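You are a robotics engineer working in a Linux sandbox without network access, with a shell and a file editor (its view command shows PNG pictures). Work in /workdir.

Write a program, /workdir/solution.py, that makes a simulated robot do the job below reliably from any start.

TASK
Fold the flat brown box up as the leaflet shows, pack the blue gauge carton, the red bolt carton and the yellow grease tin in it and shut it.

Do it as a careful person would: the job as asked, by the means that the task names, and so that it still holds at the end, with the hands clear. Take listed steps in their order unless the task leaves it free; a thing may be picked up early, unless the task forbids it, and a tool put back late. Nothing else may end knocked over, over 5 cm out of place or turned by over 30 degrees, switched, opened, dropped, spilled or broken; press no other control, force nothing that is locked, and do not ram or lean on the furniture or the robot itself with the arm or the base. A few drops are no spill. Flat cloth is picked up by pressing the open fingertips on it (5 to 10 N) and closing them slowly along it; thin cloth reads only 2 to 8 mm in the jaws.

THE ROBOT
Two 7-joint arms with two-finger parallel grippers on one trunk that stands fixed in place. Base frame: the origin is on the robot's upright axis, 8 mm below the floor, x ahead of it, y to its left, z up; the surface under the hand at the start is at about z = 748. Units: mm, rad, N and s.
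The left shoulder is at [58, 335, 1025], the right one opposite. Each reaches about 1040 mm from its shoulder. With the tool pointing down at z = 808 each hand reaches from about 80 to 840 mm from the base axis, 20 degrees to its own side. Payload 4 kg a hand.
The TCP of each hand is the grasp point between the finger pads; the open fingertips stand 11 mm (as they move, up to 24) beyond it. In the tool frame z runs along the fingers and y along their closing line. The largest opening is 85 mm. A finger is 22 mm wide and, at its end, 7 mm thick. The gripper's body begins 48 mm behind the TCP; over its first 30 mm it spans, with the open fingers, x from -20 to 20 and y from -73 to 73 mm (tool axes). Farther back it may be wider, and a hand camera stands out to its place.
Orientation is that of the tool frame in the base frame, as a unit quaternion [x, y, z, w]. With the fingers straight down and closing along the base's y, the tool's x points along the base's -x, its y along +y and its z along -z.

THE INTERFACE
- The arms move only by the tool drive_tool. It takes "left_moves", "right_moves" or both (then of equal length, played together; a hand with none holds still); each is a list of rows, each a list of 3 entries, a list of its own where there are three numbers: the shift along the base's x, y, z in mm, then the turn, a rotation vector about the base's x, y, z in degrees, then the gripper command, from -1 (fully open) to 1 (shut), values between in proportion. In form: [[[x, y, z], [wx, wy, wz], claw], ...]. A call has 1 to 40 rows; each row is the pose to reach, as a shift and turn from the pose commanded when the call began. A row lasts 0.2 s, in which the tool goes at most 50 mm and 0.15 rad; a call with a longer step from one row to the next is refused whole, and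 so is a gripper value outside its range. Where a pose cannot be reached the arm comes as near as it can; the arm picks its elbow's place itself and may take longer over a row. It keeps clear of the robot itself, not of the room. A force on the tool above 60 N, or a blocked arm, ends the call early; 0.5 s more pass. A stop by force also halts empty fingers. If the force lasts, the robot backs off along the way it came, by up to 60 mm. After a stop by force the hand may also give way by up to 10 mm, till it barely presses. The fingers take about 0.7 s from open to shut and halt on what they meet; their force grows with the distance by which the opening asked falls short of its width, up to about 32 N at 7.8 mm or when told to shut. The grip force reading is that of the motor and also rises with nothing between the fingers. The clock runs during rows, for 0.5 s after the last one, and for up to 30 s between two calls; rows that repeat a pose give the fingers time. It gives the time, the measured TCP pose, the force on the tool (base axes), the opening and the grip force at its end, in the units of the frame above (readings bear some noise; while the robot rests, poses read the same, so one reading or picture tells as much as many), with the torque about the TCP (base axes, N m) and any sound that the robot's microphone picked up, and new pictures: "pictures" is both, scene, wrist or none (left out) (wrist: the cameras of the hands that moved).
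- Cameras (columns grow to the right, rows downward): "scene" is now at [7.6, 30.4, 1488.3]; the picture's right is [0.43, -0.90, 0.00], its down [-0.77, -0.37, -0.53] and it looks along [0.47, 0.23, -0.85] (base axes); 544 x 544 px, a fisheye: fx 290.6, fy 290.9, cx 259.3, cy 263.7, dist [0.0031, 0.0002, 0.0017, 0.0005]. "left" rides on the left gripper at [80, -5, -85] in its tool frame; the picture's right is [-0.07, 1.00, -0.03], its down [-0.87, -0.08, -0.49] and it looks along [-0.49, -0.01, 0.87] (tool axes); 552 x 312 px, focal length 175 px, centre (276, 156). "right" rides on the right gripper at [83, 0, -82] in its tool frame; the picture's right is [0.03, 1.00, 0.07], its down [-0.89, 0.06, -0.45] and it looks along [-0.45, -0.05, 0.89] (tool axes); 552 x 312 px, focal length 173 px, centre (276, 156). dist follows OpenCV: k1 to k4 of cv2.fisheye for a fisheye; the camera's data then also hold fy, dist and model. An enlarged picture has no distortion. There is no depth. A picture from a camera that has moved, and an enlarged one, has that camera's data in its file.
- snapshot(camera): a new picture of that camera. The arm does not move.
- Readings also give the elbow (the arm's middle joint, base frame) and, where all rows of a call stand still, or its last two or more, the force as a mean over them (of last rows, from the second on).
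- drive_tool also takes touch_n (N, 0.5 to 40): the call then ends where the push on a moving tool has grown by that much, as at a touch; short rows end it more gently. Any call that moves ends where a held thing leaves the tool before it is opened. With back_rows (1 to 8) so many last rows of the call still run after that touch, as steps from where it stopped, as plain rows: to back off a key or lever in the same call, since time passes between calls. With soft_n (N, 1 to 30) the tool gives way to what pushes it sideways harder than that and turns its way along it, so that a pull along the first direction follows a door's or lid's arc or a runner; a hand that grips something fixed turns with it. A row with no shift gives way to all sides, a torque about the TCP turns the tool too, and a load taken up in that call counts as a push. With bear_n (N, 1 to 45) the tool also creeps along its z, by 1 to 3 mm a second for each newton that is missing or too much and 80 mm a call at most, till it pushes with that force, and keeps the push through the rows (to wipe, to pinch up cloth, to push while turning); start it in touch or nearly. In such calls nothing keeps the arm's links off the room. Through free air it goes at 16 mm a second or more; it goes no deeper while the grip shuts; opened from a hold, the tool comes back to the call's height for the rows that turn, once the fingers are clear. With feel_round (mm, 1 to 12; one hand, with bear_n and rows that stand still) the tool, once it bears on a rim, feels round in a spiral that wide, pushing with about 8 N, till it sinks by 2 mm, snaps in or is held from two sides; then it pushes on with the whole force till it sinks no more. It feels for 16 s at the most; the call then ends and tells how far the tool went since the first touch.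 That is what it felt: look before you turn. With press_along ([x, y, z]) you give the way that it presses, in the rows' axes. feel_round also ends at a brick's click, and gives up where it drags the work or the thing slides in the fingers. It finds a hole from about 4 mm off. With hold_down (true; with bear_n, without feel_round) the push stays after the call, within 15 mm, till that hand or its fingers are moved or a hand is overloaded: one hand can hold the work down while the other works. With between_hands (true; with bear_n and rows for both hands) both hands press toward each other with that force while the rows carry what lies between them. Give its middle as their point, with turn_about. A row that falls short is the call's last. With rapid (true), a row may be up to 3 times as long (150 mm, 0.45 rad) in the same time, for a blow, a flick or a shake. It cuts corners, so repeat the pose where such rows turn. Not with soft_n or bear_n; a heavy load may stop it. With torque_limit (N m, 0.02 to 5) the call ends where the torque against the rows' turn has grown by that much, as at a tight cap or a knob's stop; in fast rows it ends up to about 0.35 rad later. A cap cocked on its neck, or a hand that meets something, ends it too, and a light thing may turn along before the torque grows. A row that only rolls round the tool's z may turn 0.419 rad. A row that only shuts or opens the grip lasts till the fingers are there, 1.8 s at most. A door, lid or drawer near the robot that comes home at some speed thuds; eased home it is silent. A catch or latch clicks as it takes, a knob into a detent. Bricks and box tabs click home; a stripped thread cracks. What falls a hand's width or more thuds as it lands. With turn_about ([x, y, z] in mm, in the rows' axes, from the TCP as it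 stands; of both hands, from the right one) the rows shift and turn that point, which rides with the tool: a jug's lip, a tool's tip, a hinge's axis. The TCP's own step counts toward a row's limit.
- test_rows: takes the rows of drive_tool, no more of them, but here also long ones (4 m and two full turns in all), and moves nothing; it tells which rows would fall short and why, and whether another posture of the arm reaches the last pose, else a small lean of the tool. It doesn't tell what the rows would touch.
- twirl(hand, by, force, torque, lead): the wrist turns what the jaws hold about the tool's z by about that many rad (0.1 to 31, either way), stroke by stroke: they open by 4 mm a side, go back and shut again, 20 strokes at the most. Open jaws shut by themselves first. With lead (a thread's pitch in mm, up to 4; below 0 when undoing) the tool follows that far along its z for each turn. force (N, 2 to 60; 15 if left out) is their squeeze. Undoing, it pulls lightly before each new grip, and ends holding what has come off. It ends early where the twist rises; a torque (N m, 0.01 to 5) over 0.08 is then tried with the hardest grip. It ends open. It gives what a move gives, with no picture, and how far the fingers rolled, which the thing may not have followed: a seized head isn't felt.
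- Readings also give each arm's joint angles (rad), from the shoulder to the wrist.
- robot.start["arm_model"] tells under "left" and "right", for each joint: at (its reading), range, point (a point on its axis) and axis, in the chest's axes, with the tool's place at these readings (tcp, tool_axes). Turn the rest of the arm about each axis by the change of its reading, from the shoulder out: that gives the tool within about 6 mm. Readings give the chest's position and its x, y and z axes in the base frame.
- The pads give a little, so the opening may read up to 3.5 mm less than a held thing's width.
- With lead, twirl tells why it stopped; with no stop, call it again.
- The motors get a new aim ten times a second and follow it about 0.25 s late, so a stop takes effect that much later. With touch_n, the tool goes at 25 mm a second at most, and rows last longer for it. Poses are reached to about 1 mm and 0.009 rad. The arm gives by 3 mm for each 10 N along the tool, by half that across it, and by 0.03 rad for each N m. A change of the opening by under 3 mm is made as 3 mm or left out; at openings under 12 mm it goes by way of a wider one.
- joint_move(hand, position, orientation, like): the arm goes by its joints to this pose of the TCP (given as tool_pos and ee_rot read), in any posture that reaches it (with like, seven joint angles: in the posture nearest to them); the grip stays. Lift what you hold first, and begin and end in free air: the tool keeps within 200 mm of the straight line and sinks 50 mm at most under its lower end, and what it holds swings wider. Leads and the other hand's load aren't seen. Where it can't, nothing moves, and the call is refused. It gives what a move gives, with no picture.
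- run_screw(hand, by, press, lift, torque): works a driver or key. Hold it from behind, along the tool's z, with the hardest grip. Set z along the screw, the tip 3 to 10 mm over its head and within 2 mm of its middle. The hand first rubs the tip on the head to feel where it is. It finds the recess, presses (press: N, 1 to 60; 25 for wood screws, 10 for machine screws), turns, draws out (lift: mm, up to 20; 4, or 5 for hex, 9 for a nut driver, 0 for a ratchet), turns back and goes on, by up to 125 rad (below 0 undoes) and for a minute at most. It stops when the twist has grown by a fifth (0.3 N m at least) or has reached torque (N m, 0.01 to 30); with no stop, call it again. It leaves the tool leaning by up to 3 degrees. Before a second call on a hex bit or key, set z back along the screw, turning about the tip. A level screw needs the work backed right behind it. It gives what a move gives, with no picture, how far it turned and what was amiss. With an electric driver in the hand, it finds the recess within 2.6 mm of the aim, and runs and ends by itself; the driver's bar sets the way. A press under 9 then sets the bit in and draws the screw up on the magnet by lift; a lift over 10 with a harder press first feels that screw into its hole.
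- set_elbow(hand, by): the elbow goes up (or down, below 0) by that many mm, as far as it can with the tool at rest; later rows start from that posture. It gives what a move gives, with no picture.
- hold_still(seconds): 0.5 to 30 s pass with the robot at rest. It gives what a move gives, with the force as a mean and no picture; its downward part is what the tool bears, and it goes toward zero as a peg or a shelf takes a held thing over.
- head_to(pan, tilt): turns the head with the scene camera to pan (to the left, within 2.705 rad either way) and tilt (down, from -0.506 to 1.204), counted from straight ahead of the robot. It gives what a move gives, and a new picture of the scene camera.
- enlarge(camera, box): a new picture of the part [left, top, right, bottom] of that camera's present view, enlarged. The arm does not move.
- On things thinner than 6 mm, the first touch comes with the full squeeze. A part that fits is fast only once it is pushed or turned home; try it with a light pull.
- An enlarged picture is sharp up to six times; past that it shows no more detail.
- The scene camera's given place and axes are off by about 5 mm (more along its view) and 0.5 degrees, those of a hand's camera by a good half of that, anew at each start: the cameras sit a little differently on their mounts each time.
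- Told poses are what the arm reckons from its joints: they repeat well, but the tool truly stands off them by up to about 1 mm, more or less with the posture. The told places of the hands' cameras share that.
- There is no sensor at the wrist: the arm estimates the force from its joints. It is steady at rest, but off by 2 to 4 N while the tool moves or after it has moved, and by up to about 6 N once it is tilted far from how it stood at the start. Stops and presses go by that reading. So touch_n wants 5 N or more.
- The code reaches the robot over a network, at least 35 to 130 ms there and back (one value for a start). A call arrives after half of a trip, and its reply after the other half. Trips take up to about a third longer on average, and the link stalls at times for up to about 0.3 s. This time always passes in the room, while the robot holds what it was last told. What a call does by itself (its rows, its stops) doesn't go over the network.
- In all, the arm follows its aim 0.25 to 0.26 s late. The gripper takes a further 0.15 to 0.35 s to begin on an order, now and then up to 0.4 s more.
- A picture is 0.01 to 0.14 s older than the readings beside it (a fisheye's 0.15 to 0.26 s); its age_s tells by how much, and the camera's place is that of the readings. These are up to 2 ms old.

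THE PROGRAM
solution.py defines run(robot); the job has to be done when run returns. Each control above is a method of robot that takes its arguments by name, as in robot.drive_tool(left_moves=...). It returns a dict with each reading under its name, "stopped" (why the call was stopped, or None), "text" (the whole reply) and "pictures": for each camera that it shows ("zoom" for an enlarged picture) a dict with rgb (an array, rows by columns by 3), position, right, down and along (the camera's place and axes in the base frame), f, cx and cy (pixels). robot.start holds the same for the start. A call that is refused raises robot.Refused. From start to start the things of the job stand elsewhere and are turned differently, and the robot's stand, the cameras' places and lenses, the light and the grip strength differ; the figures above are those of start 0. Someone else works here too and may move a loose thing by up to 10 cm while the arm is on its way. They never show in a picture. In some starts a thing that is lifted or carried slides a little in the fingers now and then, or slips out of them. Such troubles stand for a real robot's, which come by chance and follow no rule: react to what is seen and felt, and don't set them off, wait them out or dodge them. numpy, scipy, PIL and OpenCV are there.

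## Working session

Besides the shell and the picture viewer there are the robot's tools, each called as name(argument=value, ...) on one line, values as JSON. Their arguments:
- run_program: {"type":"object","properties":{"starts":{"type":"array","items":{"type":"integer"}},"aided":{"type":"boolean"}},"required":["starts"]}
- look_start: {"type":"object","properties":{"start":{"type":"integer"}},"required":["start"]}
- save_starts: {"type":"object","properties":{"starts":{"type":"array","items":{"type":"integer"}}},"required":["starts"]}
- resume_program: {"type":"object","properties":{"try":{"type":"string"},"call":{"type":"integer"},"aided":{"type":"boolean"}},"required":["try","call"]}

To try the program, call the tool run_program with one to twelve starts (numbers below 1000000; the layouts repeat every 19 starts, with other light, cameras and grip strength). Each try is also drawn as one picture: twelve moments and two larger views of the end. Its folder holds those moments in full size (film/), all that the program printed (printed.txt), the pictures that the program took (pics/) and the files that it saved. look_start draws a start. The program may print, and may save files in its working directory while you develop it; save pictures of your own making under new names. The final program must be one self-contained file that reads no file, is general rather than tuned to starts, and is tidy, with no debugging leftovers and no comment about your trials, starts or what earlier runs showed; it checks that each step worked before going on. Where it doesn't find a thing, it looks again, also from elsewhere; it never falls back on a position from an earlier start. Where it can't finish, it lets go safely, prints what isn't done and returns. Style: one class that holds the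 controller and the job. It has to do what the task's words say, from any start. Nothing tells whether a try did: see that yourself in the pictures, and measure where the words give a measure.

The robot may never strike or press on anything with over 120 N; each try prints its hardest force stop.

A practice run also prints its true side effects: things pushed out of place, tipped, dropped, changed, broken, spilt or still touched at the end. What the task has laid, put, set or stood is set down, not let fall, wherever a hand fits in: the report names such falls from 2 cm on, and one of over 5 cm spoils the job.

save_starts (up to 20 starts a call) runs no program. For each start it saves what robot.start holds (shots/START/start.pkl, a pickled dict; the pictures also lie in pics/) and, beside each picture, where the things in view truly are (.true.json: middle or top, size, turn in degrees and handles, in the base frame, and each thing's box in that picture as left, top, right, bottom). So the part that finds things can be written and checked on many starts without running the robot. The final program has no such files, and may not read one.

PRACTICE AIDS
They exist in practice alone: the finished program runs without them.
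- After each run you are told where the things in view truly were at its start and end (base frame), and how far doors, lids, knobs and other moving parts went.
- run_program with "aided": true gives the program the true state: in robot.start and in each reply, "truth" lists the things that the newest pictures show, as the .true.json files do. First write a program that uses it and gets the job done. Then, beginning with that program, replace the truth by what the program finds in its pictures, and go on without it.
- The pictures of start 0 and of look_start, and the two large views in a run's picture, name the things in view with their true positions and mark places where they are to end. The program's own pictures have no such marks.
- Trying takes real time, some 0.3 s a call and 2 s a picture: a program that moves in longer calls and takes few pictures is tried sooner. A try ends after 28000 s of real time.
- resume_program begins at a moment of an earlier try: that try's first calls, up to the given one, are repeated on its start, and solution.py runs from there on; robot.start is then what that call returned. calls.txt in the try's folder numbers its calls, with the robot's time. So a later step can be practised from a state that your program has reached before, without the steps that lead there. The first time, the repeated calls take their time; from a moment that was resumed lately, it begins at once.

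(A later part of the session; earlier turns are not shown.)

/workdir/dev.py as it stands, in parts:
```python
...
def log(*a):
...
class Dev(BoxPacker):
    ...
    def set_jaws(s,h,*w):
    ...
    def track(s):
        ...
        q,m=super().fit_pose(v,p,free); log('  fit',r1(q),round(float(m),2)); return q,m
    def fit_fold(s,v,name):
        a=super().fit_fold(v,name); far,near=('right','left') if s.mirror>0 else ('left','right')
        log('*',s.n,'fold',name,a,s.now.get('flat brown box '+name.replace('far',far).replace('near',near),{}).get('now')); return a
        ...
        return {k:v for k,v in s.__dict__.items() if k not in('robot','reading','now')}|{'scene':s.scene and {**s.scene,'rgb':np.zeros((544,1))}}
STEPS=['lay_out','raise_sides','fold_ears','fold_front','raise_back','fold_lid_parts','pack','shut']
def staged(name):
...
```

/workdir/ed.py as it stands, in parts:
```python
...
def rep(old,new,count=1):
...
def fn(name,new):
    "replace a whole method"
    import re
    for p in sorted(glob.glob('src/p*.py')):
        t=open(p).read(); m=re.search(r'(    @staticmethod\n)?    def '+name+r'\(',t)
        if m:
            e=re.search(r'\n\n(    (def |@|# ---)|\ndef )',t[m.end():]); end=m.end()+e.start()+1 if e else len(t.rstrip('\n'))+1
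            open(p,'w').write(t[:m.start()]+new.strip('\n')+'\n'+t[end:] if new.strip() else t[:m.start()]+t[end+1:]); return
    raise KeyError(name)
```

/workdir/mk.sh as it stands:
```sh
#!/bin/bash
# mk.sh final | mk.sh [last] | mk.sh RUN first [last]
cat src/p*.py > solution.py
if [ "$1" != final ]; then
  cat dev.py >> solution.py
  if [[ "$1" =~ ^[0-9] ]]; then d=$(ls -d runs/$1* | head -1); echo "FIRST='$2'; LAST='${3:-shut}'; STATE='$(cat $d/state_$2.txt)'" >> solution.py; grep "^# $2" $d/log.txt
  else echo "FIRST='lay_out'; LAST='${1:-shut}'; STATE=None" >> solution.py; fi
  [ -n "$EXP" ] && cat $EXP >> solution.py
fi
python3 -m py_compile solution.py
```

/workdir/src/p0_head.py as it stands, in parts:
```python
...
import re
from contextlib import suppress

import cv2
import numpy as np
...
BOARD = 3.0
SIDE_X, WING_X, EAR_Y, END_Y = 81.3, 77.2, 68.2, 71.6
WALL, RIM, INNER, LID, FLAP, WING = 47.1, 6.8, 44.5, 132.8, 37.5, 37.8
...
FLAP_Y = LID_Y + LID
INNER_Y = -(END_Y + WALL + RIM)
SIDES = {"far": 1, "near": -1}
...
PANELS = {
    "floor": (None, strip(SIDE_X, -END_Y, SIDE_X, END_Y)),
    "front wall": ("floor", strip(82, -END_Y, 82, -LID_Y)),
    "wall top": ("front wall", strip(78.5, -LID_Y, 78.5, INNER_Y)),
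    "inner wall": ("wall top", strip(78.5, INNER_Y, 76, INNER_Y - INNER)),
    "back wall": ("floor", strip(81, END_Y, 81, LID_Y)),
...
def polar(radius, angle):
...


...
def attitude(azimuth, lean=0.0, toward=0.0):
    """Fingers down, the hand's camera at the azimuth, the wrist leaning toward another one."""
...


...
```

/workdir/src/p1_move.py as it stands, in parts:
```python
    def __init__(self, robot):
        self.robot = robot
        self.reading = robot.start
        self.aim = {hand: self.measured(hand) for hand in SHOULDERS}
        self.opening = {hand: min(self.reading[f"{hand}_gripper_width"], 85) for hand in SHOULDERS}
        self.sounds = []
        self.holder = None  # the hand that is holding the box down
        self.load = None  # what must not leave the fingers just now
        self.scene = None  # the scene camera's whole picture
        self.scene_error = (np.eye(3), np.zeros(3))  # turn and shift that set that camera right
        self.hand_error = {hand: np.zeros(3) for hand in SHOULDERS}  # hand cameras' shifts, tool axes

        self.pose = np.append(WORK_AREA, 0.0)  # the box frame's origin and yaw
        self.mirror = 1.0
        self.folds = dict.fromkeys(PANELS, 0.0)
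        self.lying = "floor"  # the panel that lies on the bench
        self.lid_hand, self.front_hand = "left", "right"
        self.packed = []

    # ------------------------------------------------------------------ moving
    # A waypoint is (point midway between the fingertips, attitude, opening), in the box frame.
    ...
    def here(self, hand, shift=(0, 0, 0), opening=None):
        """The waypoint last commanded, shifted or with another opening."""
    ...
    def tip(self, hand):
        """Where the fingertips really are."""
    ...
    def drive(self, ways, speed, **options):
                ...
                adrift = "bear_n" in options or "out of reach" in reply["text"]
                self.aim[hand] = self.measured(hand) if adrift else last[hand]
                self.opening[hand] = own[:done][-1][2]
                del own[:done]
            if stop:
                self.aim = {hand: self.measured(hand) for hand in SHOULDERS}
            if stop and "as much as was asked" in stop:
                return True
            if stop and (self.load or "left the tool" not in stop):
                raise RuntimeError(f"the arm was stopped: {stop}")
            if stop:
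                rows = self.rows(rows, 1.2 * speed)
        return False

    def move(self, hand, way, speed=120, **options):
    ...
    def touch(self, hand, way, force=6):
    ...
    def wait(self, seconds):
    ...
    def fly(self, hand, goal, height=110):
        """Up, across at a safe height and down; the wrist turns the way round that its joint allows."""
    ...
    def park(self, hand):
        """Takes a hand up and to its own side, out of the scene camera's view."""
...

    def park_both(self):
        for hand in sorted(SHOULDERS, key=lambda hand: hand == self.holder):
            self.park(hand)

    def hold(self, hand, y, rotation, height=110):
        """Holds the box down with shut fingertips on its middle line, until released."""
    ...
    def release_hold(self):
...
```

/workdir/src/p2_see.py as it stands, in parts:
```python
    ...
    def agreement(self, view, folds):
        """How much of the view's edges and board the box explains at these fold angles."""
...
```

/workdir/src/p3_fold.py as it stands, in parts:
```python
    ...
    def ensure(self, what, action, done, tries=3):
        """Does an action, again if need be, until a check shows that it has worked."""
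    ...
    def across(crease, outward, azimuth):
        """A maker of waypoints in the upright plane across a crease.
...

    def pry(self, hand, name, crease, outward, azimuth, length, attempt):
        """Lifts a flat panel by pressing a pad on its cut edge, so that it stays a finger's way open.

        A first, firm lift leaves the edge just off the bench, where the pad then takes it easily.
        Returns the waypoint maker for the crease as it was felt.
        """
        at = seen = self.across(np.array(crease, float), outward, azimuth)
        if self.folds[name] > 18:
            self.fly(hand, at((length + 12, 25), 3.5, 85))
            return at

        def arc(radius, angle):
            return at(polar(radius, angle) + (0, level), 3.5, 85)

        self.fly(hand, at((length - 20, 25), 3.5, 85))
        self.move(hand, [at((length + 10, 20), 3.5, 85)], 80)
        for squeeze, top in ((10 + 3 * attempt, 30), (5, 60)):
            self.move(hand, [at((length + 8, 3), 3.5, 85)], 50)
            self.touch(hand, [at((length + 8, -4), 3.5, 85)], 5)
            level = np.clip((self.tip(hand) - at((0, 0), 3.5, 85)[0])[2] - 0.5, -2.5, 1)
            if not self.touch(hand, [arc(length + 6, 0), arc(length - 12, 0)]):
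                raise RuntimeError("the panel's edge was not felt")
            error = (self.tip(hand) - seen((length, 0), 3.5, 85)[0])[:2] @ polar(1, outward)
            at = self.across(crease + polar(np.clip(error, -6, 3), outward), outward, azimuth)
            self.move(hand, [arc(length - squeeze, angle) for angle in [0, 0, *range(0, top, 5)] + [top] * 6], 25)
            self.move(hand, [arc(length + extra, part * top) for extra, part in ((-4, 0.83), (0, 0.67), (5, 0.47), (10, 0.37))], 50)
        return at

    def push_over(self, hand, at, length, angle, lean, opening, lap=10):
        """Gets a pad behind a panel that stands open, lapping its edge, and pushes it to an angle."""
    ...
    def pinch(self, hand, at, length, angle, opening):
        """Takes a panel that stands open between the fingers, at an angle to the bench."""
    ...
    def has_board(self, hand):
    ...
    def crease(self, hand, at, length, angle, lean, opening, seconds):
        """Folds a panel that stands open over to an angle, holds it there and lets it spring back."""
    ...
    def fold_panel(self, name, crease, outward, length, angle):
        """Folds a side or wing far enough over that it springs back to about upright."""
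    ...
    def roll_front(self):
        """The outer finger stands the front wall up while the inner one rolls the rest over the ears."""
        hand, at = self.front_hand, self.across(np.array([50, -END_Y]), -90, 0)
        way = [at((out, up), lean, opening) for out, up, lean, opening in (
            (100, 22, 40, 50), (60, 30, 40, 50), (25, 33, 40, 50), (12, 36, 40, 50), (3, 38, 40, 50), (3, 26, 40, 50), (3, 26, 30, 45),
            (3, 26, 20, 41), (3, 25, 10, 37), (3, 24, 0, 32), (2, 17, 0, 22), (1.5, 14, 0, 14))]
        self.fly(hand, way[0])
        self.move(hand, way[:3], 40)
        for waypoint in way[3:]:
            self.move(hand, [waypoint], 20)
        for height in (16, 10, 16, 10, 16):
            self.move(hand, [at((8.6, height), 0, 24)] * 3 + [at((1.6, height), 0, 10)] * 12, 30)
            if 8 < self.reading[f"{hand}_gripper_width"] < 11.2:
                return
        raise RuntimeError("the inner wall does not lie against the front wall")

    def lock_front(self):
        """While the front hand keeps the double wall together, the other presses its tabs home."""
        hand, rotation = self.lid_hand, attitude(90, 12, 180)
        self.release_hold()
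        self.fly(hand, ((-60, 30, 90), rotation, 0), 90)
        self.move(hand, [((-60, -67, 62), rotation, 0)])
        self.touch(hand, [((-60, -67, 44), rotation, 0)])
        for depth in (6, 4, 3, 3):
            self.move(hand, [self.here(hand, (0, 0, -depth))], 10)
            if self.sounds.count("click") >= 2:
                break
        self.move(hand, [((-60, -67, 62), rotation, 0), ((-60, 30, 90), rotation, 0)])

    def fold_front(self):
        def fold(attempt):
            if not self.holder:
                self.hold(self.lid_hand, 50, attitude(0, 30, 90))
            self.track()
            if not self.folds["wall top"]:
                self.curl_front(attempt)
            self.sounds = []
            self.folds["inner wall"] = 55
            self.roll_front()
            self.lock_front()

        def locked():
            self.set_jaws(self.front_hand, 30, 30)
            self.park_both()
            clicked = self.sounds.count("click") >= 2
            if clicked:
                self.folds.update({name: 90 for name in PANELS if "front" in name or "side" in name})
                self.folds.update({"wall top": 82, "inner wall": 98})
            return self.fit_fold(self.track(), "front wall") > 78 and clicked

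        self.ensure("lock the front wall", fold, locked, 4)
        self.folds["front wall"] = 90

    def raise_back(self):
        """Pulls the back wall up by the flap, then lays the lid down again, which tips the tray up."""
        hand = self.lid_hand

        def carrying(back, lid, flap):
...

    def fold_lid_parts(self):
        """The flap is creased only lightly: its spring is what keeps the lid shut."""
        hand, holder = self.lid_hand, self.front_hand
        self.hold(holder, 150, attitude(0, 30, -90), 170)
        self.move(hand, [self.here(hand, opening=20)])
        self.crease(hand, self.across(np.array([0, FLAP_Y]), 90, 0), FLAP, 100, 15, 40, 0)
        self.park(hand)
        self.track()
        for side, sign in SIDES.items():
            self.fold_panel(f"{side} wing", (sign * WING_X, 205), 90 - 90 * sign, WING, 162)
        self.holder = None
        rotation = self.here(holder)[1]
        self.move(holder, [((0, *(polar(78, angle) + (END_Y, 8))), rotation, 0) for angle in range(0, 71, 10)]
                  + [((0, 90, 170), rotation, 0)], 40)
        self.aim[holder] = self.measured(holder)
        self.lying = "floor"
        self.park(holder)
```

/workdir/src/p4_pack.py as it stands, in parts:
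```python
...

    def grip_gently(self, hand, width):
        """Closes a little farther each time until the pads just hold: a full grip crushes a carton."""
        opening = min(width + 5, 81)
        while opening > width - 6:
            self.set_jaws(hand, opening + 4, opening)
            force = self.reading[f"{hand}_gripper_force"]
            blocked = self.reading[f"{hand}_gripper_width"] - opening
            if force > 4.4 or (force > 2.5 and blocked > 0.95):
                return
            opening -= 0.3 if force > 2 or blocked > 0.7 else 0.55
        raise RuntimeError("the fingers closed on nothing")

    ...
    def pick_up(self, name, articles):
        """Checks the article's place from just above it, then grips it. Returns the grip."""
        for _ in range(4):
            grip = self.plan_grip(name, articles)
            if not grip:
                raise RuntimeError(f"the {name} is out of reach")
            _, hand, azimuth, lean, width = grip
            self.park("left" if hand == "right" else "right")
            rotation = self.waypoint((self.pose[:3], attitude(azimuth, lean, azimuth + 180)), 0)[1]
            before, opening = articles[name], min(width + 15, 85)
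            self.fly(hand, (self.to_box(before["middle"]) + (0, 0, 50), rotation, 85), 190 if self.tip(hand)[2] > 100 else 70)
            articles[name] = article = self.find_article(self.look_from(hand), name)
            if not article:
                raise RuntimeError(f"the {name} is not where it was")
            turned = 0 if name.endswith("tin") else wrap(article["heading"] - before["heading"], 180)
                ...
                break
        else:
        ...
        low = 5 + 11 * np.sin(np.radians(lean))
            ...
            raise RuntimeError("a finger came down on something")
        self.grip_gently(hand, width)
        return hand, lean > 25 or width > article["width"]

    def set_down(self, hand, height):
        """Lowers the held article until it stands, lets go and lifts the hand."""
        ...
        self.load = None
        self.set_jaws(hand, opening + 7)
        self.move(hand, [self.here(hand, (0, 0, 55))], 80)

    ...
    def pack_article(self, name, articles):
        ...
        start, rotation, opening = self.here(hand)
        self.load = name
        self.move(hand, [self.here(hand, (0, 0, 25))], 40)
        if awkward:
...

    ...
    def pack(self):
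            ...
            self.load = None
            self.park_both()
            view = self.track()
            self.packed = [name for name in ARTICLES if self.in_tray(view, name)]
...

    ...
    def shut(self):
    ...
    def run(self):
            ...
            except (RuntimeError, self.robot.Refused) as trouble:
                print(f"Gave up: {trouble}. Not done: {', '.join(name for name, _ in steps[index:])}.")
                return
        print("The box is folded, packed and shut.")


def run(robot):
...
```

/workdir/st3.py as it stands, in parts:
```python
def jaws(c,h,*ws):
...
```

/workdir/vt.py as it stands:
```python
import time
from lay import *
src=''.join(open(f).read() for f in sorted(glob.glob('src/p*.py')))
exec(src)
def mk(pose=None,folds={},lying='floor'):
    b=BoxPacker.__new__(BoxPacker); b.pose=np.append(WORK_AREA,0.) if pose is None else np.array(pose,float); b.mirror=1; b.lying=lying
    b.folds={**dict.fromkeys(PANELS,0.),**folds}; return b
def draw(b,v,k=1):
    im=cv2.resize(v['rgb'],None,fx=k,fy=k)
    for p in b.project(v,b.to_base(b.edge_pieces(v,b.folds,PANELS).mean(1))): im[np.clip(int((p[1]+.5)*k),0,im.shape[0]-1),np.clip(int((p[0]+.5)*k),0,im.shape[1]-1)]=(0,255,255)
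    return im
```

```bash
cd /workdir && ls runs/050_start1 runs/051_start18 | head -40; ls *.py; grep -n "curl_front\|roll_front" runs/050_start1/log.txt | head -30 | cut -c1-150; echo; grep -n "curl_front\|push_over" runs/054_start18/log.txt | sed -n 7,14p | cut -c1-150;  grep -n "curl_front\|push_over" runs/054_start0/log.txt | sed -n 7,12p | cut -c1-150
```

```text
runs/050_start1:
calls.txt
film
film.png
log.txt
pics
printed.txt
solution.py
state_fold_front.txt

runs/051_start18:
calls.txt
film
film.png
log.txt
pics
printed.txt
solution.py
state_fold_front.txt
dev.py
dry.py
ed.py
kin.py
lay.py
lib.py
sm.py
solution.py
st1.py
st2.py
st3.py
t1.py
t2.py
t3.py
t4.py
tools.py
vt.py
x.py
17:  124 curl_front r [0.0,-143.9,14.5] F [-1,-1,0] [0,4,34] w 41.6   
18:  125 curl_front r [1.2,-51.2,75.0] F [-2,-3,4] [0,4,34] w 42.0 Ls=78 Rs=78 LFe=88 RFe=88 F=83 T=19 I=23  
19:  126 curl_front r [1.2,-33.4,55.7] F [1,1,5] [0,4,34] w 43.3 Ls=76 Rs=77 LFe=113 RFe=115 F=95 T=35 I=29  
20:! TXT 128 curl_front stopped in row 3 (right hand): the held thing left the tool; the commanded pose is now the measured one
21:  129 curl_front r [1.1,-80.7,104.6] F [0,1,-2] [0,4,34] w 41.6 LFe=82 RFe=80 F=53 T=19 I=13 box=[419,73,748],-5,0  
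23:  131 roll_front r [51.2,-78.5,48.5] F [-1,-4,0] [0,4,34] w 49.6 Rs=76 LFe=98 RFe=98 F=92 T=25 I=15  
24:  132 roll_front r [51.1,-65.2,52.1] F [-1,-1,1] [0,4,34] w 50.0 LFe=106 RFe=106 F=94 T=28 I=17  
25:  133 roll_front r [51.1,-56.7,53.6] F [0,-3,0] [0,4,34] w 50.4 LFe=107 RFe=107 T=30 I=19  
26:  134 roll_front r [51.1,-54.4,47.2] F [-1,-1,12] [0,4,34] w 50.8 LFe=108 RFe=108 T=38 I=28  
27:  135 roll_front r [51.0,-51.9,46.1] F [-2,0,17] [0,4,33] w 46.0 Ls=79 Rs=79 LFe=111 RFe=111 T=44 I=32  
28:  136 roll_front r [51.3,-51.8,45.7] F [-4,-3,23] [0,3,33] w 43.3 Ls=80 Rs=80 F=93 T=39 I=44  
29:  137 roll_front r [51.1,-52.0,44.0] F [-6,-2,29] [1,3,33] w 41.6 LFe=108 RFe=108 T=20 I=72  
30:  138 roll_front r [52.3,-60.7,32.2] F [0,-5,16] [0,4,33] w 34.4 LFe=104 RFe=104 F=92 T=26 I=57  
31:  139 roll_front r [52.3,-61.8,30.0] F [-1,-5,24] [1,4,33] w 33.2 LFe=101 RFe=101 T=29  
32:  140 roll_front r [52.6,-62.6,29.7] F [-4,-2,28] [1,4,33] w 33.2 LFe=95 RFe=95 F=91 T=32 I=56  
33:  141 roll_front r [52.5,-64.4,29.6] F [-3,-1,25] [1,4,33] w 33.2 LFe=92 RFe=92 F=89 T=35  
34:  142 roll_front r [52.5,-63.0,29.3] F [-5,-3,34] [1,4,33] w 33.2 Ls=81 Rs=81 LFe=94 RFe=94 F=90 T=36  
35:  143 roll_front r [52.7,-64.4,29.4] F [-1,0,21] [1,4,33] w 33.2 LFe=92 RFe=92 F=88 T=38  
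36:  144 roll_front r [52.6,-63.5,29.3] F [-4,-3,33] [1,4,33] w 33.2 LFe=93 RFe=93 F=89  
37:  145 roll_front r [52.6,-63.9,29.3] F [-1,-1,22] [1,4,33] w 33.2 LFe=92 RFe=92 F=88 T=39  

157:  122 push_over l [0.1,-146.2,6.8] F [0,-1,0] [0,4,35] w 40.3  F=0 I=12  
158:  123 push_over l [-0.0,-70.8,81.9] F [1,-3,1] [0,4,35] w 40.9  F=57 T=20 I=25  
159:  124 curl_front l [-0.3,-88.5,49.4] F [0,-2,3] [0,4,35] w 2.8  LFe=84 RFe=83 F=68 T=10 I=12 box=[479,12,750],180,0  
160:  125 curl_front l [-0.1,-115.4,17.6] F [0,-2,4] [0,4,35] w 2.8  LFe=81 RFe=82 F=14 T=84 I=23  
161:  127 curl_front l [0.4,-104.0,97.2] F [1,-2,0] [1,3,35] w 30.0  F=30 T=49 I=11 box=[479,13,750],180,0  
210:  168 push_over r [-0.2,274.9,12.5] F [0,2,2] [-2,-8,34] w 25.2    
211:  169 push_over r [0.3,251.2,21.4] F [0,3,1] [-2,-8,34] w 25.2  Lid=6 Fl=20  
222:  180 push_over r [0.5,267.5,9.5] F [0,2,2] [-4,-9,33] w 40.0  Fl=36  
155:  120 push_over r [0.5,-145.8,6.7] F [0,0,0] [-3,2,34] w 40.4    
156:  121 push_over r [0.6,-71.0,83.2] F [0,-4,4] [-3,2,34] w 40.8  F=56 T=32 I=14 box=[498,-53,750],0,0  
157:  122 curl_front r [0.4,-88.8,51.1] F [0,-3,6] [-3,2,34] w 8.0  F=20 T=94 I=13  
174:  132 push_over r [0.4,-146.1,7.4] F [0,0,0] [-3,-2,33] w 40.4  F=7 T=36 I=3 box=[497,-57,750],-1,0  
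175:  133 push_over r [-0.2,-70.6,81.8] F [1,-1,-1] [-3,-2,33] w 40.4  F=47 T=62 I=7  
176:  134 curl_front r [0.2,-87.4,49.8] F [0,0,3] [-3,-2,33] w 5.2  F=18 T=105 I=12  
```

```bash
cd /workdir && sed -n '/def curl_front/,/def roll_front/p' runs/050_start1/solution.py; grep -n "curl_front\|push_over\|roll_front\|lock_front" runs/054_start1/log.txt | sed -n 7,50p | cut -c1-140
```

```text
    def curl_front(self, attempt):
        """Creases the front wall up against the sides, then its top by a push close beyond it."""
        hand = self.front_hand
        at = self.pry(hand, "inner wall", (0, INNER_Y), -90, 0, INNER, attempt)

        def pushing(front, top, lap):
            slope = front + top + 14
            edge = polar(WALL, front) + polar(RIM, front + top) + polar(INNER, slope) + polar(BOARD / 2, slope - 90)
            return at(edge - polar(lap, max(slope, 65)) + (-WALL - RIM, BOARD / 2), 25, 42)

        self.move(hand, [at((INNER + 12, 6), 25, 42)] * 3 + [at((INNER - 6, 6), 25, 42)], 50)
        self.move(hand, [pushing(front, 8, 14) for front in range(6, 79, 12)] + [pushing(88, 8, 36)], 40)
        self.move(hand, [pushing(92, top, 36) for top in range(15, 106, 10)], 15)
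        self.wait(8)
        self.move(hand, [pushing(88, 75, 36), pushing(70, 50, 25), pushing(48, 40, 14), pushing(45, 38, -10)], 60)

    def roll_front(self):
156:  123 push_over r [0.7,-146.5,7.7] F [0,1,1] [-2,4,34] w 39.7    
157:  124 push_over r [0.7,-70.1,83.8] F [0,-2,4] [-2,4,34] w 39.9  F=57 T=22 I=24  
158:  125 curl_front r [1.2,-88.7,52.9] F [3,-2,10] [-2,4,35] w 2.7  Ls=79 Rs=77 LFe=84 RFe=84 F=69 T=11 I=10  
159:  126 curl_front r [1.1,-116.2,18.1] F [0,-4,5] [-2,4,33] w 2.7  LFe=82 RFe=81 F=11 T=85 I=25  
160:  128 curl_front r [0.1,-104.4,96.7] F [2,1,-1] [-2,4,34] w 30.0  F=28 T=51 I=9 box=[417,76,748],-5,0  
162:  130 roll_front r [50.8,-77.6,49.7] F [0,-1,0] [-2,4,34] w 50.0  LFe=83 RFe=84 F=65 T=70 I=15  
163:  131 roll_front r [50.9,-64.6,52.3] F [2,0,-3] [-2,4,34] w 50.0  LFe=87 RFe=90 F=70 T=69 I=16  
164:  132 roll_front r [51.0,-56.5,54.4] F [1,-4,-1] [-2,4,34] w 50.0  LFe=94 RFe=96 F=82 T=57 I=14  
165:  133 roll_front r [50.7,-55.1,44.2] F [0,-1,2] [-2,4,34] w 50.4  Ls=82 Rs=81 LFe=97 RFe=100 F=84 T=65 I=18  
166:  134 roll_front r [49.8,-54.9,38.2] F [-1,0,0] [-1,4,34] w 45.1  Ls=87 Rs=87 LFe=89 RFe=90 F=83 T=78 I=22  
167:  135 roll_front r [50.2,-54.8,33.6] F [1,1,3] [-2,3,34] w 39.3  Ls=89 Rs=89 LFe=90 F=87 T=87 I=24  
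168:  136 roll_front r [50.5,-55.4,29.8] F [0,0,3] [-2,4,34] w 36.3  Ls=90 Rs=90 LFe=91 RFe=91 F=88 T=96 I=25  
169:! TXT 137 roll_front stopped in row 2 (right hand): the held thing left the tool; the commanded pose is now the measured one
170:  137 roll_front r [51.1,-57.5,25.9] F [1,1,0] [-2,4,34] w 31.9  LFe=90 RFe=90 I=39 STOP 
171:! TXT 138 roll_front stopped in row 3 (right hand): the held thing left the tool; the commanded pose is now the measured one
172:  138 roll_front r [50.1,-61.7,18.7] F [4,2,0] [-2,4,34] w 22.9  T=95 I=60 STOP 
173:  139 roll_front r [50.2,-63.6,18.0] F [0,2,6] [-1,4,34] w 18.9  Ls=89 Rs=89 F=89 T=88 I=75  
174:  140 roll_front r [49.7,-65.5,16.7] F [1,3,1] [-1,3,34] w 16.0  Ls=88 Rs=88 T=77 I=92  
175:  141 roll_front r [50.2,-67.9,9.9] F [1,2,1] [-1,3,34] w 11.1  F=90 T=70 I=108  
178:  144 lock_front l [-60.1,-67.1,60.9] F [0,1,0] [1,1,0] w 0.0    
179:  145 lock_front l [-60.3,-67.2,52.3] F [0,1,2] [1,0,0] w 0.0   STOP 
180:  146 lock_front l [-60.3,-67.3,51.5] F [-3,3,15] [2,1,0] w 0.0    
181:  147 lock_front l [-60.2,-67.5,51.4] F [-5,5,22] [2,0,0] w 0.0  box=[417,75,749],-5,0  
182:  148 lock_front l [-60.3,-67.4,51.4] F [-6,5,29] [2,0,0] w 0.0    
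183:  149 lock_front l [-60.3,-67.6,51.3] F [-8,6,36] [3,0,0] w 0.0    
184:  150 lock_front l [-59.9,30.5,89.7] F [0,0,0] [1,0,0] w 0.0  box=[417,75,748],-5,0  
200:  161 roll_front r [51.1,-77.3,48.4] F [-1,-2,0] [-3,2,35] w 50.0    
201:  162 roll_front r [50.6,-64.0,52.0] F [1,0,-1] [-3,2,35] w 50.0  I=108  
202:  163 roll_front r [50.3,-54.7,53.8] F [1,0,-1] [-3,2,34] w 50.0    
203:  164 roll_front r [50.8,-55.0,42.2] F [-1,1,1] [-3,2,35] w 50.0    
204:  165 roll_front r [51.1,-54.4,37.7] F [-2,0,-1] [-3,2,35] w 45.1  box=[418,75,748],-5,0  
205:  166 roll_front r [50.5,-55.1,32.7] F [0,0,1] [-2,2,34] w 41.2    
206:  167 roll_front r [51.2,-55.9,27.9] F [1,0,1] [-2,2,34] w 38.0    
207:  168 roll_front r [51.1,-58.6,24.0] F [0,-2,-1] [-2,2,34] w 31.9    
208:  169 roll_front r [50.5,-62.5,16.3] F [-1,1,1] [-2,2,34] w 22.1    
209:  170 roll_front r [50.5,-65.8,13.7] F [0,0,-1] [-2,2,34] w 14.1    
210:  171 roll_front r [50.4,-67.7,15.8] F [0,-1,-1] [-2,2,34] w 10.5  box=[418,74,748],-5,0  
213:  174 lock_front l [-59.5,-67.4,61.7] F [1,0,0] [-1,1,-1] w 0.0  T=74  
214:  175 lock_front l [-59.0,-67.5,51.6] F [1,0,1] [0,1,-1] w 0.0  Ls=89 Rs=89 T=75 I=105 STOP 
215:! TXT 176 lock_front heard: click,click
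216:  176 lock_front l [-59.1,-67.8,50.5] F [0,2,11] [0,0,-1] w 0.0  T=80 I=100  
217:  177 lock_front l [-61.1,30.3,89.8] F [0,-1,0] [0,0,-1] w 0.0    
246:  199 push_over l [-0.1,276.9,12.8] F [2,1,1] [-5,-7,34] w 25.2    
247:  200 push_over l [0.7,253.8,22.5] F [2,5,2] [-5,-7,34] w 25.6  Lid=2 Fl=52  
```

```bash
cd /workdir; grep -h "goal" runs/054_start*/log.txt; grep -B3 -A2 "meet the other arm" runs/054_start2/log.txt | head -14 | cut -c1-200; grep -B3 -A1 "meet the other arm" runs/054_start3/log.txt | head -6 | cut -c1-200; cat t4.py
```

```text
* goal [492.0,-48.0,762.9,0.0] from [502.2,-79.1,762.9,53.5]
* goal [412.0,72.0,748.7,356.0] from [436.1,186.8,748.7,341.4]
* goal [532.0,16.0,750.2,-12.0] from [615.3,45.4,750.2,2.9]
* goal [468.0,8.0,755.4,180.0] from [445.4,58.2,755.4,168.2]
* goal [476.0,-56.0,745.7,-0.0] from [486.0,-86.4,745.7,41.7]
* goal [484.0,-16.0,738.3,0.0] from [499.1,57.3,738.3,27.4]
  158 lock_front l [-55.8,-71.6,43.6] F [0,-1,23] [1,-1,0] w 0.0  Ls=91 RFe=90 F=4 box=[476,-64,748],0,4  
  159 lock_front l [-59.9,30.0,90.4] F [1,-2,0] [2,-1,0] w 0.0  Ls=83 RFe=85 F=8 B=0 box=[473,-63,743],0,0  
  160 jaws 30 30.4 0.2
! TXT 161 fly left hand out of reach,approached as far as the arm can: row 3 (row 3: the arm would meet the other arm; short by 22.0 mm and 0.0 rad)
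  161 fly l [-60.0,29.4,168.1] F [-1,-1,0] [1,-1,0] w 0.0  RFe=80 T=35 I=79 box=[473,-64,743],-1,0  [30,31,-31,92,30,57,-163]
  163 fly l [-79.4,432.3,219.9] F [1,-1,-3] [1,0,0] w 0.0    [-59,20,-67,107,20,65,-15]
--
  181 roll_front r [50.2,-67.7,14.8] F [1,0,1] [-3,0,33] w 9.9  RFe=86 F=9 T=56 I=116 box=[475,-66,743],-1,0  
  182 release_hold l [-0.5,50.7,12.6] F [1,-4,-1] [1,1,1] w 0.0  Ls=81 RFe=87 T=57 box=[475,-65,743],-1,0  
  183 fly l [-60.2,29.6,90.3] F [1,-1,-1] [1,1,0] w 0.0  RFe=86 T=56  [74,36,34,100,-17,40,-124]
! TXT 184 lock_front left hand out of reach,approached as far as the arm can: row 1 (row 1: the arm would meet the other arm; short by 20.0 mm and 0.0 rad)
  184 lock_front l [-60.2,29.5,90.5] F [1,-1,-1] [1,1,0] w 0.0    
! TXT 185 lock_front left hand out of reach,approached as far as the arm can: row 9 (row 9: the arm would meet the other arm; short by 3.0 mm and 0.0 rad)
! TXT 186 lock_front left hand out of reach,approached as far as the arm can: row 2 (row 2: the arm would meet the other arm; short by 3.0 mm and 0.0 rad)
  179 roll_front r [49.8,-68.7,16.6] F [0,0,-1] [-6,5,34] w 9.3  Ls=80 F=9 T=49 I=122  
  180 release_hold l [-0.8,49.7,15.3] F [-1,0,0] [-1,0,0] w 0.0    
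  181 fly l [-59.9,30.1,91.0] F [1,0,1] [0,0,0] w 0.0  RFe=85 T=48  [73,36,40,106,-25,37,-111]
! TXT 182 lock_front left hand out of reach,approached as far as the arm can: row 3 (row 3: the arm would meet the other arm; short by 20.0 mm and 0.0 rad)
  182 lock_front l [-60.0,-8.6,79.3] F [-1,0,0] [0,0,0] w 0.0    
--
from vt import *
import pickle
def st(run,step):
    b=mk(); b.__dict__.update(pickle.loads(bytes.fromhex(open(f'runs/{run}/state_{step}.txt').read()))); return b
def vw(b,p):
    c=load(p); R,s=b.scene_error; d={k:R@c[k] for k in('position','right','down','along')}
    return b.study({**c,**d,'position':d['position']+s})
if __name__=='__main__':
    b=st('046_start13','fold_lid_parts'); b.pose=np.array([534.2,14.0,741.9,-13.0]); b.folds['far wing']=93
    v=vw(b,'runs/046_start13/pics/257_zoom.png')
    print([int(b.agreement(v,{**b.folds,'near wing':a})) for a in range(0,113,8)])
    b.folds['near wing']=94; im=[draw(b,v)]
    b.pose=b.fit_pose(v,b.pose)[0]; print(b.pose); im.append(draw(b,v))
    print([int(b.agreement(v,{**b.folds,'near wing':a})) for a in range(0,113,8)], b.fit_fold(v,'near wing'))
    Image.fromarray(np.hstack(im)).save('pics/s.png')
```

```bash
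cd /workdir && for r in 053_start0 054_start1 055_start1 056_start1 057_start0; do echo "== $r"; grep -E " jaws |\* grip" runs/$r/log.txt | awk '/grip/{printf "\n%s: ",$3; next}{printf "%s/%.1f/%s ", $3,$4-$3,$5}' | cut -c1-520; echo; done
```

```text
== 053_start0

== 054_start1
30/0.0/0.1 30/0.4/0.6 
blue: 47.1/-0.3/0.1 46.55/0.2/0.1 46.0/-0.4/0.1 45.45/0.1/0.1 44.9/-0.2/0.1 44.35/0.4/0.1 43.8/-0.1/0.0 43.25/0.5/0.1 42.7/-0.3/0.0 42.15/0.2/0.6 41.6/0.8/3.9 41.3/8.7/0.1 41.0/0.2/0.2 40.45/-0.2/0.1 39.9/0.4/0.0 39.35/0.4/0.0 38.8/0.1/2.1 38.5/0.8/1.3 38.2/0.7/5.6 45.2/0.4/0.1 
blue: 42.44/-0.0/0.4 41.89/0.1/0.0 41.34/-0.6/0.0 40.79/-0.1/0.0 40.24/-0.3/0.0 39.69/0.2/0.4 39.14/0.6/1.9 38.59/1.1/1.1 38.29/1.0/4.2 45.29/0.7/0.1 
blue: 
red: 43.1/0.2/0.1 42.55/0.8/0.1 42.25/0.1/0.1 41.7/0.3/0.0 41.15/0.1/0.1 40.6/-0.3/0.1 40.05/0.2/0.0 39.5/-0.2/0.2 38.95/-0.1/0.1 38.4/0.5/0.1 37.85/0.5/3.2 37.55/0.9/6.3 44.55/0.6/0.0 

== 055_start1

== 056_start1

== 057_start0
```

```bash
cd /workdir; for r in 055_start1 056_start1 057_start0; do echo "== $r"; grep -v "^  [0-9]* \(fly\|pick_up\|exp\)\|^  fit\|^\*" runs/$r/log.txt | cut -c1-420 | head -12; done
```

```text
== 055_start1
43.2/44.1/0.0/0.0 43.1/42.8/0.1/0.1 43.0/42.8/0.1/0.0 42.9/42.8/0.1/0.0 42.8/42.8/0.1/0.2 42.7/42.8/0.1/0.0 42.6/42.8/0.0/0.1 42.5/42.8/0.8/0.1 42.4/42.8/0.0/0.1 42.3/42.8/0.4/0.0 42.2/42.4/2.9/3.0 42.1/42.4/1.5/0.9 42.0/42.4/1.5/0.8 41.9/42.4/2.8/3.7 41.8/42.4/1.9/2.3 41.7/42.4/1.2/1.5 41.6/42.4/5.4/5.5 41.5/42.4/2.5/2.8 41.4/42.4/5.7/5.9 41.3/42.4/3.0/3.6 41.2/42.0/5.8/6.8 41.1/42.4/3.2/2.8 41.0/42.0/6.0/5.7
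{'name': 'blue gauge carton','centre': [592.0,-16.0,757.0],'size': [66.0,43.0,20.0],'yaw': -127.0,'tilt': 0,'foot_top_z': [747.0,767.0]}
# end 302 792.0 
== 056_start1
  258 lift r [186.4,-70.4,19.8] F [1,1,0] [2,0,-2] w 42.8  Rs=89 RFe=90 RBe=84 F=90 T=80 I=99 B=38 Lw=94 Fl=50 box=[421,92,792],-5,38  
42.4 42.8 0.2 0.1 -0.74 -0.41 [592.0,-16.0,757.0] 0
  261 lift r [186.9,-70.5,4.3] F [0,1,0] [2,0,-1] w 42.8    
  264 lift r [186.8,-69.8,19.8] F [2,0,-2] [2,0,-1] w 42.4    
42.2 42.4 3.0 2.6 -0.44 -1.6 [592.0,-16.0,772.0] 0
  267 lift r [186.7,-70.2,4.5] F [2,1,0] [2,0,-1] w 42.4    
  270 lift r [186.7,-70.5,19.7] F [0,1,0] [2,0,-1] w 42.4    
42.1 42.4 0.7 1.4 0.25 -0.03 [592.0,-16.0,772.0] 0
  273 lift r [186.8,-70.3,4.6] F [1,2,-1] [2,0,-1] w 42.4    
  276 lift r [186.8,-70.3,19.8] F [1,2,-1] [2,0,-1] w 42.4    
42.0 42.4 1.4 1.7 -0.06 -0.76 [592.0,-16.0,772.0] 0
  279 lift r [186.5,-70.4,4.4] F [0,2,0] [2,0,-1] w 42.4    
== 057_start0
50.0 50.0/0.0 50.0/0.0 50.0/0.1 50.0/0.1 50.0/0.1 50.0/0.1 50.0/0.2
49.7 50.0/0.1 50.0/0.1 50.0/0.1 50.0/0.1 50.0/0.1 50.0/0.0 50.0/0.1
49.4 50.0/0.1 50.0/0.1 50.0/0.1 50.0/0.1 50.0/0.1 50.0/0.1 50.0/0.0
49.1 50.0/1.7 50.0/1.0 50.0/0.1 50.0/2.1 50.0/0.6 50.0/0.7 50.0/0.3
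48.8 50.0/2.0 50.0/0.6 50.0/2.0 50.0/0.7 50.0/2.0 50.0/1.3 50.0/2.6
48.6 50.0/2.9 50.0/1.3 50.0/1.9 50.0/2.7 50.0/1.2 50.0/2.5 50.0/3.1
! TXT 271 set_jaws stopped in row 6 (right hand): the held thing left the tool; the commanded pose is now the measured one
48.4 50.0/2.7 50.0/2.9 50.0/3.1 50.0/2.9 50.0/3.5 50.0/3.9 50.0/3.1
! TXT 272 set_jaws stopped in row 6 (right hand): the held thing left the tool; the commanded pose is now the measured one
! TXT 273 set_jaws stopped in row 6 (right hand): the held thing left the tool; the commanded pose is now the measured one
! TXT 274 set_jaws stopped in row 6 (right hand): the held thing left the tool; the commanded pose is now the measured one
! TXT 275 set_jaws stopped in row 6 (right hand): the held thing left the tool; the commanded pose is now the measured one
```

```bash
cd /workdir
cat > e1.py <<'EOF'
from ed import *
fn('pry','''
    def pry(self, hand, name, crease, outward, azimuth, length, attempt):
        """Lifts a flat panel by pressing a pad on its cut edge, so that it stays a finger's way open.

        A first, firm lift leaves the edge just off the bench, where the pad then takes it easily.
        Returns the waypoint maker for the crease as it was felt.
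        """
        at = seen = self.across(np.array(crease, float), outward, azimuth)
        if self.folds[name] > 18:
            self.fly(hand, at((length + 12, 25), 3.5, 85))
            return at

        def arc(squeeze, angle):
            return at(polar(length, angle) + (-squeeze, level), 3.5, 85)

        self.fly(hand, at((length - 20, 25), 3.5, 85))
        self.move(hand, [at((length + 10, 20), 3.5, 85)], 80)
        for squeeze, top in ((11 + 3 * attempt, 33), (6, 55)):
            self.move(hand, [at((length + 8, 3), 3.5, 85)], 50)
            self.touch(hand, [at((length + 8, -4), 3.5, 85)], 5)
            level = np.clip((self.tip(hand) - at((0, 0), 3.5, 85)[0])[2] - 0.5, -2.5, 1)
            if not self.touch(hand, [arc(-6, 0), arc(18, 0)]):
                raise RuntimeError("the panel's edge was not felt")
            error = (self.tip(hand) - seen((length, 0), 3.5, 85)[0])[:2] @ polar(1, outward)
            at = self.across(crease + polar(np.clip(error, -12, 3), outward), outward, azimuth)
            self.move(hand, [arc(squeeze, angle) for angle in [0, 0, *range(0, top, 5)] + [top] * 6], 25)
            self.move(hand, [arc(left, part * top) for left, part in ((4, 0.9), (0, 0.73), (-5, 0.5), (-10, 0.45))], 50)
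        return at
''')
fn('curl_front','''
    def curl_front(self, attempt):
        """Creases the front wall's foot, then its top, holding the narrow rim and the inner wall flat in the jaws."""
        hand, foot = self.front_hand, np.array([-WALL - RIM, BOARD / 2])
        at = self.pry(hand, "front wall", (0, INNER_Y), -90, 0, INNER, attempt)

        def pushing(front, lap):
            edge = polar(WALL, front) + polar(RIM, front + 8) + polar(INNER, front + 22) + polar(BOARD / 2, front - 68)
            return at(foot + edge - polar(lap, max(front + 22, 65)), 25, 42)

        def holding(front, top, opening=0, clear=3.5):
            return at(foot + polar(WALL, front) + polar(clear, front + top), 90 - front - top, opening, opening / 2)

        self.move(hand, [at((INNER + 12, 6), 25, 42)] * 3 + [at((INNER - 6, 6), 25, 42)], 50)
        self.move(hand, [pushing(front, 12) for front in range(6, 79, 12)], 40)
        at = self.across(np.array([0, INNER_Y]), -90, 0)
        self.move(hand, [pushing(82, 30), pushing(66, 48)], 40)
        self.move(hand, [holding(70, 20, 24), holding(70, 20, 12)] + [holding(70, 20)] * 5, 30)
        if not self.has_board(hand):
            raise RuntimeError("the inner wall is not between the fingers")
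        self.move(hand, [holding(70 - 55 * part, 20 + 86 * part) for part in np.linspace(0, 1, 16)], 25)
        self.wait(8)
        self.move(hand, [holding(24, 84), holding(33, 62)] + [holding(33, 62, 30)] * 4 + [holding(33, 62, 30, 70)], 50)
        self.folds.update({"front wall": 31, "wall top": 51})
''')
rep('''[at((1.6, height), 0, 10)] * 12, 30)
            if 8 < self.reading[f"{hand}_gripper_width"] < 11.2:''','''[at((1.6, height), 0, 9.3)] * 12, 30)
            if 8 < self.reading[f"{hand}_gripper_width"] < 10.6:''')
rep('hand, rotation = self.lid_hand, attitude(90, 12, 180)','hand, rotation = self.lid_hand, attitude(90, 24, 120)')
rep('self.fly(hand, ((-60, 30, 90), rotation, 0), 90)','self.fly(hand, ((-60, 70, 90), rotation, 0), 90)')
rep('((-60, -67, 62), rotation, 0), ((-60, 30, 90), rotation, 0)]','((-60, -67, 66), rotation, 0), ((-60, 70, 90), rotation, 0)]')
rep('self.move(hand, [((-60, -67, 62), rotation, 0)])','self.move(hand, [((-60, -67, 66), rotation, 0)])')
fn('fold_front','''
    def fold_front(self):
        def fold(attempt):
            if not self.holder:
                self.hold(self.lid_hand, 50, attitude(0, 30, 90))
            view = self.track()
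            if attempt and not self.folds["inner wall"]:
                self.fit_fold(view, "front wall", "wall top")
            if self.folds["wall top"] < 48:
                self.curl_front(attempt)
            self.sounds = []
            self.folds.update({"front wall": 80, "wall top": 65, "inner wall": 90})
            self.roll_front()
            self.lock_front()

        def locked():
            self.set_jaws(self.front_hand, 30, 30)
            self.park_both()
            clicked = self.sounds.count("click") >= 2
            if clicked:
                self.folds.update({name: 90 for name in PANELS if "front" in name or "side" in name})
                self.folds.update({"wall top": 82, "inner wall": 98})
            view = self.track()
            return clicked and self.fit_fold(view, "front wall") > 78

        self.ensure("lock the front wall", fold, locked, 4)
        self.folds["front wall"] = 90
''')
fn('fit_fold','''
    def fit_fold(self, view, *names):
        """Measures the named panels' fold angles, keeps them and returns the first."""
        def best(choices):
            return max(({**self.folds, **dict(zip(names, angles))} for angles in product(*choices)),
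                       key=lambda folds: self.agreement(view, folds))

        step = len(names)
        rough = best([range(0, 113, 4 * step)] * len(names))
        self.folds = best([range(max(rough[name] - 3 * step, 0), rough[name] + 4 * step, step) for name in names])
        return self.folds[names[0]]
''')
rep('from contextlib import suppress\n','from contextlib import suppress\nfrom itertools import product\n')
fn('raise_back','''
    @staticmethod
    def by_flap(back, lid, flap, opening=0):
        """The hand on the flap, with the back wall and the lid at these folds and the flap at that slope."""
        out, up = polar(WALL, back) + polar(LID, back + lid) + polar(FLAP - 20, flap)
        return (0, END_Y + out, up + BOARD / 2), attitude(0, 90 - flap, 90), opening

    def raise_back(self):
        """Pulls the back wall up by the flap, then lays the lid down again, which tips the tray up."""
        hand = self.lid_hand

        def take_flap(attempt):
            self.pinch(hand, self.pry(hand, "flap", (0, FLAP_Y), 90, 0, FLAP, attempt), FLAP, 60, 25)

        self.park(hand)
        self.track()
        self.hold(self.front_hand, 10, attitude(-90, 27, -90))
        self.track()
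        self.ensure("take the lid by its flap", take_flap, lambda: self.has_board(hand), 4)
        self.move(hand, [self.by_flap(back, min(back, 15), max(60, back + 12)) for back in range(0, 91, 6)], 80)
        self.wait(8)
        self.move(hand, [self.by_flap(back, max(0, back - 66) / 2, max(60, back + 12)) for back in range(84, 47, -6)], 80)
        self.release_hold()
        self.move(self.front_hand, [self.here(self.front_hand, shift) for shift in ((0, -10, 40), (0, -70, 140))])
        self.move(hand, [self.by_flap(back, 0, 60) for back in range(42, -1, -6)], 80)
        if not self.has_board(hand):
            raise RuntimeError("the flap slipped out of the fingers")
        self.folds.update({"back wall": 35, "lid": 7, "flap": 45})
        self.lying = "lid"
''')
fn('fold_lid_parts','''
    def fold_lid_parts(self):
        """The flap is creased only lightly: its spring is what keeps the lid shut."""
        hand, holder, at = self.lid_hand, self.front_hand, self.across(np.array([0, FLAP_Y]), 90, 0)

        def take_flap(_):
            self.fly(hand, at(polar(FLAP + 15, 58), 28, 36, 18))
            self.move(hand, [at(polar(FLAP - 17, 58), 28, 36, 18)] + [self.by_flap(0, 0, 60)] * 5, 40)

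        self.hold(holder, 150, attitude(0, 30, -90), 170)
        self.move(hand, [self.here(hand, opening=20)])
        self.crease(hand, at, FLAP, 100, 15, 40, 0)
        self.park(hand)
        self.track()
        for side, sign in SIDES.items():
            self.fold_panel(f"{side} wing", (sign * WING_X, 205), 90 - 90 * sign, WING, 162)
        self.ensure("take the lid by its flap", take_flap, lambda: self.has_board(hand))
        self.park(holder)
        self.move(hand, [self.by_flap(back, 0, max(60, back + 50)) for back in range(0, 41, 5)]
                  + [self.by_flap(40, 0, 90, 36)] * 4, 50)
        self.lying = "floor"
        self.park(hand)
''')
fn('grip_gently','''
    def grip_gently(self, hand, width, force):
        """Closes a little farther each time until the pads just hold: a full grip crushes a carton."""
        before = 0
        for opening in np.arange(min(width + 5, 81), width - 6, -0.3):
            self.set_jaws(hand, opening + 4, opening)
            if self.reading[f"{hand}_gripper_force"] + before > 2 * force:
                return
            before = self.reading[f"{hand}_gripper_force"]
        raise RuntimeError("the fingers closed on nothing")
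''')
rep('''        self.grip_gently(hand, width)
''','''        self.grip_gently(hand, width, 2.0 if name in self.gripped else 1.15)
        self.gripped.append(name)
        if name.endswith("tin"):
            self.set_jaws(hand, *[self.opening[hand] - 3.2] * 2)
''')
rep('''        self.packed = []

''','''        self.gripped, self.packed = [], []

''')
rep('self.load = None  # what must not leave the fingers just now','self.load = None  # the hand that carries an article, and the height at which it took it')
rep('        self.load = name\n','        self.load = hand, start[2]\n')
rep('''            if stop and (self.load or "left the tool" not in stop):
                raise RuntimeError(f"the arm was stopped: {stop}")
''','''            if stop and "left the tool" not in stop:
                raise RuntimeError(f"the arm was stopped: {stop}")
            if stop and self.load:
                self.load = None
                raise RuntimeError("it slipped out of the fingers")
''')
rep('self.set_jaws(hand, opening + 7)','self.set_jaws(hand, self.reading[f"{hand}_gripper_width"] + 6.5)')
rep('''    def park_both(self):
''','''    def park_both(self):
        if self.load:
            self.set_down(*self.load)
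''')
rep('''            self.load = None
            self.park_both()
''','''            self.park_both()
''')
rep('''index:])}.")
                return
''','''index:])}.")
                with suppress(RuntimeError, self.robot.Refused):
                    self.park_both()
                return
''')
rep('''    def fit_fold(s,v,name):
        a=super().fit_fold(v,name);''','''    def fit_fold(s,v,name,*more):
        a=super().fit_fold(v,name,*more); more and log('* also',[s.folds[m] for m in more]);''')
EOF
python3 e1.py && ./mk.sh 046_start0 pack
```

```text
# pack call 222 t 615.9
```

resume_program(try="046_start0", call=222, aided=true)

```text
start 0: the program ran to its end; ended at 854 s after 111 calls; force stops 0; side effects: none; picture: runs/058_start0/film.png
truly, at the start (base frame, mm): flat brown box middle [502.0, -74.0, 750.0], turned 54.0 degrees; blue gauge carton middle [757.0, -11.0, 759.0], turned 79.0 degrees; flat brown box inside top [501.0, -73.0, 751.0], turned 54.0 degrees; red bolt carton middle [714.0, 164.0, 757.0], turned -166.0 degrees; yellow grease tin middle [756.0, -99.0, 759.0], turned -109.0 degrees; flat brown box right lid wing middle [407.0, 114.0, 750.0], turned to 0.0 degrees (shut 90.0, open 0.0); flat brown box right back ear middle [488.0, 67.0, 750.0], turned to 0.0 degrees (shut 90.0, open 0.0); flat brown box left side middle [439.0, -159.0, 750.0], turned to 0.0 degrees (shut 90.0, open 0.0); flat brown box right side middle [564.0, 10.0, 750.0], turned to -0.0 degrees (shut 90.0, open 0.0); flat brown box lid middle [353.0, 36.0, 750.0], turned to -0.0 degrees (shut 90.0, open 0.0); flat brown box left back ear middle [363.0, -102.0, 750.0], turned to 0.0 degrees (shut 90.0, open 0.0); flat brown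 box left front ear middle [518.0, -216.0, 750.0], turned to -0.0 degrees (shut 90.0, open 0.0); flat brown box back wall middle [425.0, -18.0, 750.0], turned to -0.0 degrees (shut 90.0, open 0.0); flat brown box lid flap middle [284.0, 87.0, 750.0], turned to -0.0 degrees (shut 90.0, open 0.0); yellow towel middle [435.0, 496.0, 773.0], its own corners [[457.0, 509.0, 751.0], [495.0, 569.0, 765.0], [479.0, 565.0, 807.0], [421.0, 341.0, 757.0]], 23% lying open; flat brown box front wall middle [579.0, -131.0, 750.0], turned to -0.0 degrees (shut 90.0, open 0.0)
truly, at the end (base frame, mm): flat brown box middle [493.0, -52.0, 750.0], turned -2.0 degrees; flat brown box inside top [493.0, -50.0, 751.0], turned -2.0 degrees; red bolt carton middle [525.0, -26.0, 760.0], turned 179.0 degrees; yellow grease tin middle [524.0, -74.0, 762.0], turned 145.0 degrees; yellow towel middle [435.0, 496.0, 773.0], its own corners [[457.0, 509.0, 751.0], [495.0, 569.0, 765.0], [479.0, 565.0, 807.0], [421.0, 341.0, 757.0]], 23% lying open; flat brown box wall top middle [491.0, -121.0, 797.0], turned to 83.9 degrees (shut 90.0, open 0.0); flat brown box front wall middle [491.0, -124.0, 774.0], turned to 89.4 degrees (shut 90.0, open 0.0); flat brown box inner wall middle [492.0, -117.0, 774.0], turned to 95.2 degrees (shut 90.0, open 0.0); lantern handle middle [683.0, -539.0, 895.0], turned -129.0 degrees; flat brown box lid flap middle [492.0, -112.0, 776.0], turned to 86.4 degrees (shut 90.0, open 0.0); lantern hood middle [683.0, -539.0, 850.0], turned -129.0 degrees; orange lantern middle [665.0, -525.0, 822.0], turned -129.0 degrees; red tray middle [701.0, -340.0, 763.0], turned -72.0 degrees; flat brown box left side middle [412.0, -50.0, 774.0], turned to 89.3 degrees (shut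 90.0, open 0.0); flat brown box left lid wing middle [418.0, -46.0, 778.0], turned to 93.2 degrees (shut 90.0, open 0.0); flat brown box lid middle [494.0, -45.0, 796.0], turned to 93.2 degrees (shut 90.0, open 0.0)
truly, parts that move: flat brown box right lid wing turns from 90 (shut) to 0 (open) degrees: 0 at the start, 0 to 157.4 on the way, 93.4 at the end; flat brown box right back ear turns from 90 (shut) to 0 (open) degrees: 0 at the start, -6.3 to 139.3 on the way, 89.5 at the end; flat brown box left side turns from 90 (shut) to 0 (open) degrees: 0 at the start, 0 to 138.6 on the way, 89.3 at the end; flat brown box right side turns from 90 (shut) to 0 (open) degrees: -0 at the start, -0 to 137.5 on the way, 89.3 at the end; flat brown box lid turns from 90 (shut) to 0 (open) degrees: -0 at the start, -0.3 to 93.2 on the way, 93.2 at the end; flat brown box left back ear turns from 90 (shut) to 0 (open) degrees: 0 at the start, -8.6 to 141.8 on the way, 89.5 at the end; flat brown box left front ear turns from 90 (shut) to 0 (open) degrees: -0 at the start, -8.6 to 143.8 on the way, 89.6 at the end; flat brown box back wall turns from 90 (shut) to 0 (open) degrees: -0 at the start, -0.1 to 90.5 on the way, 87.3 at the end
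```

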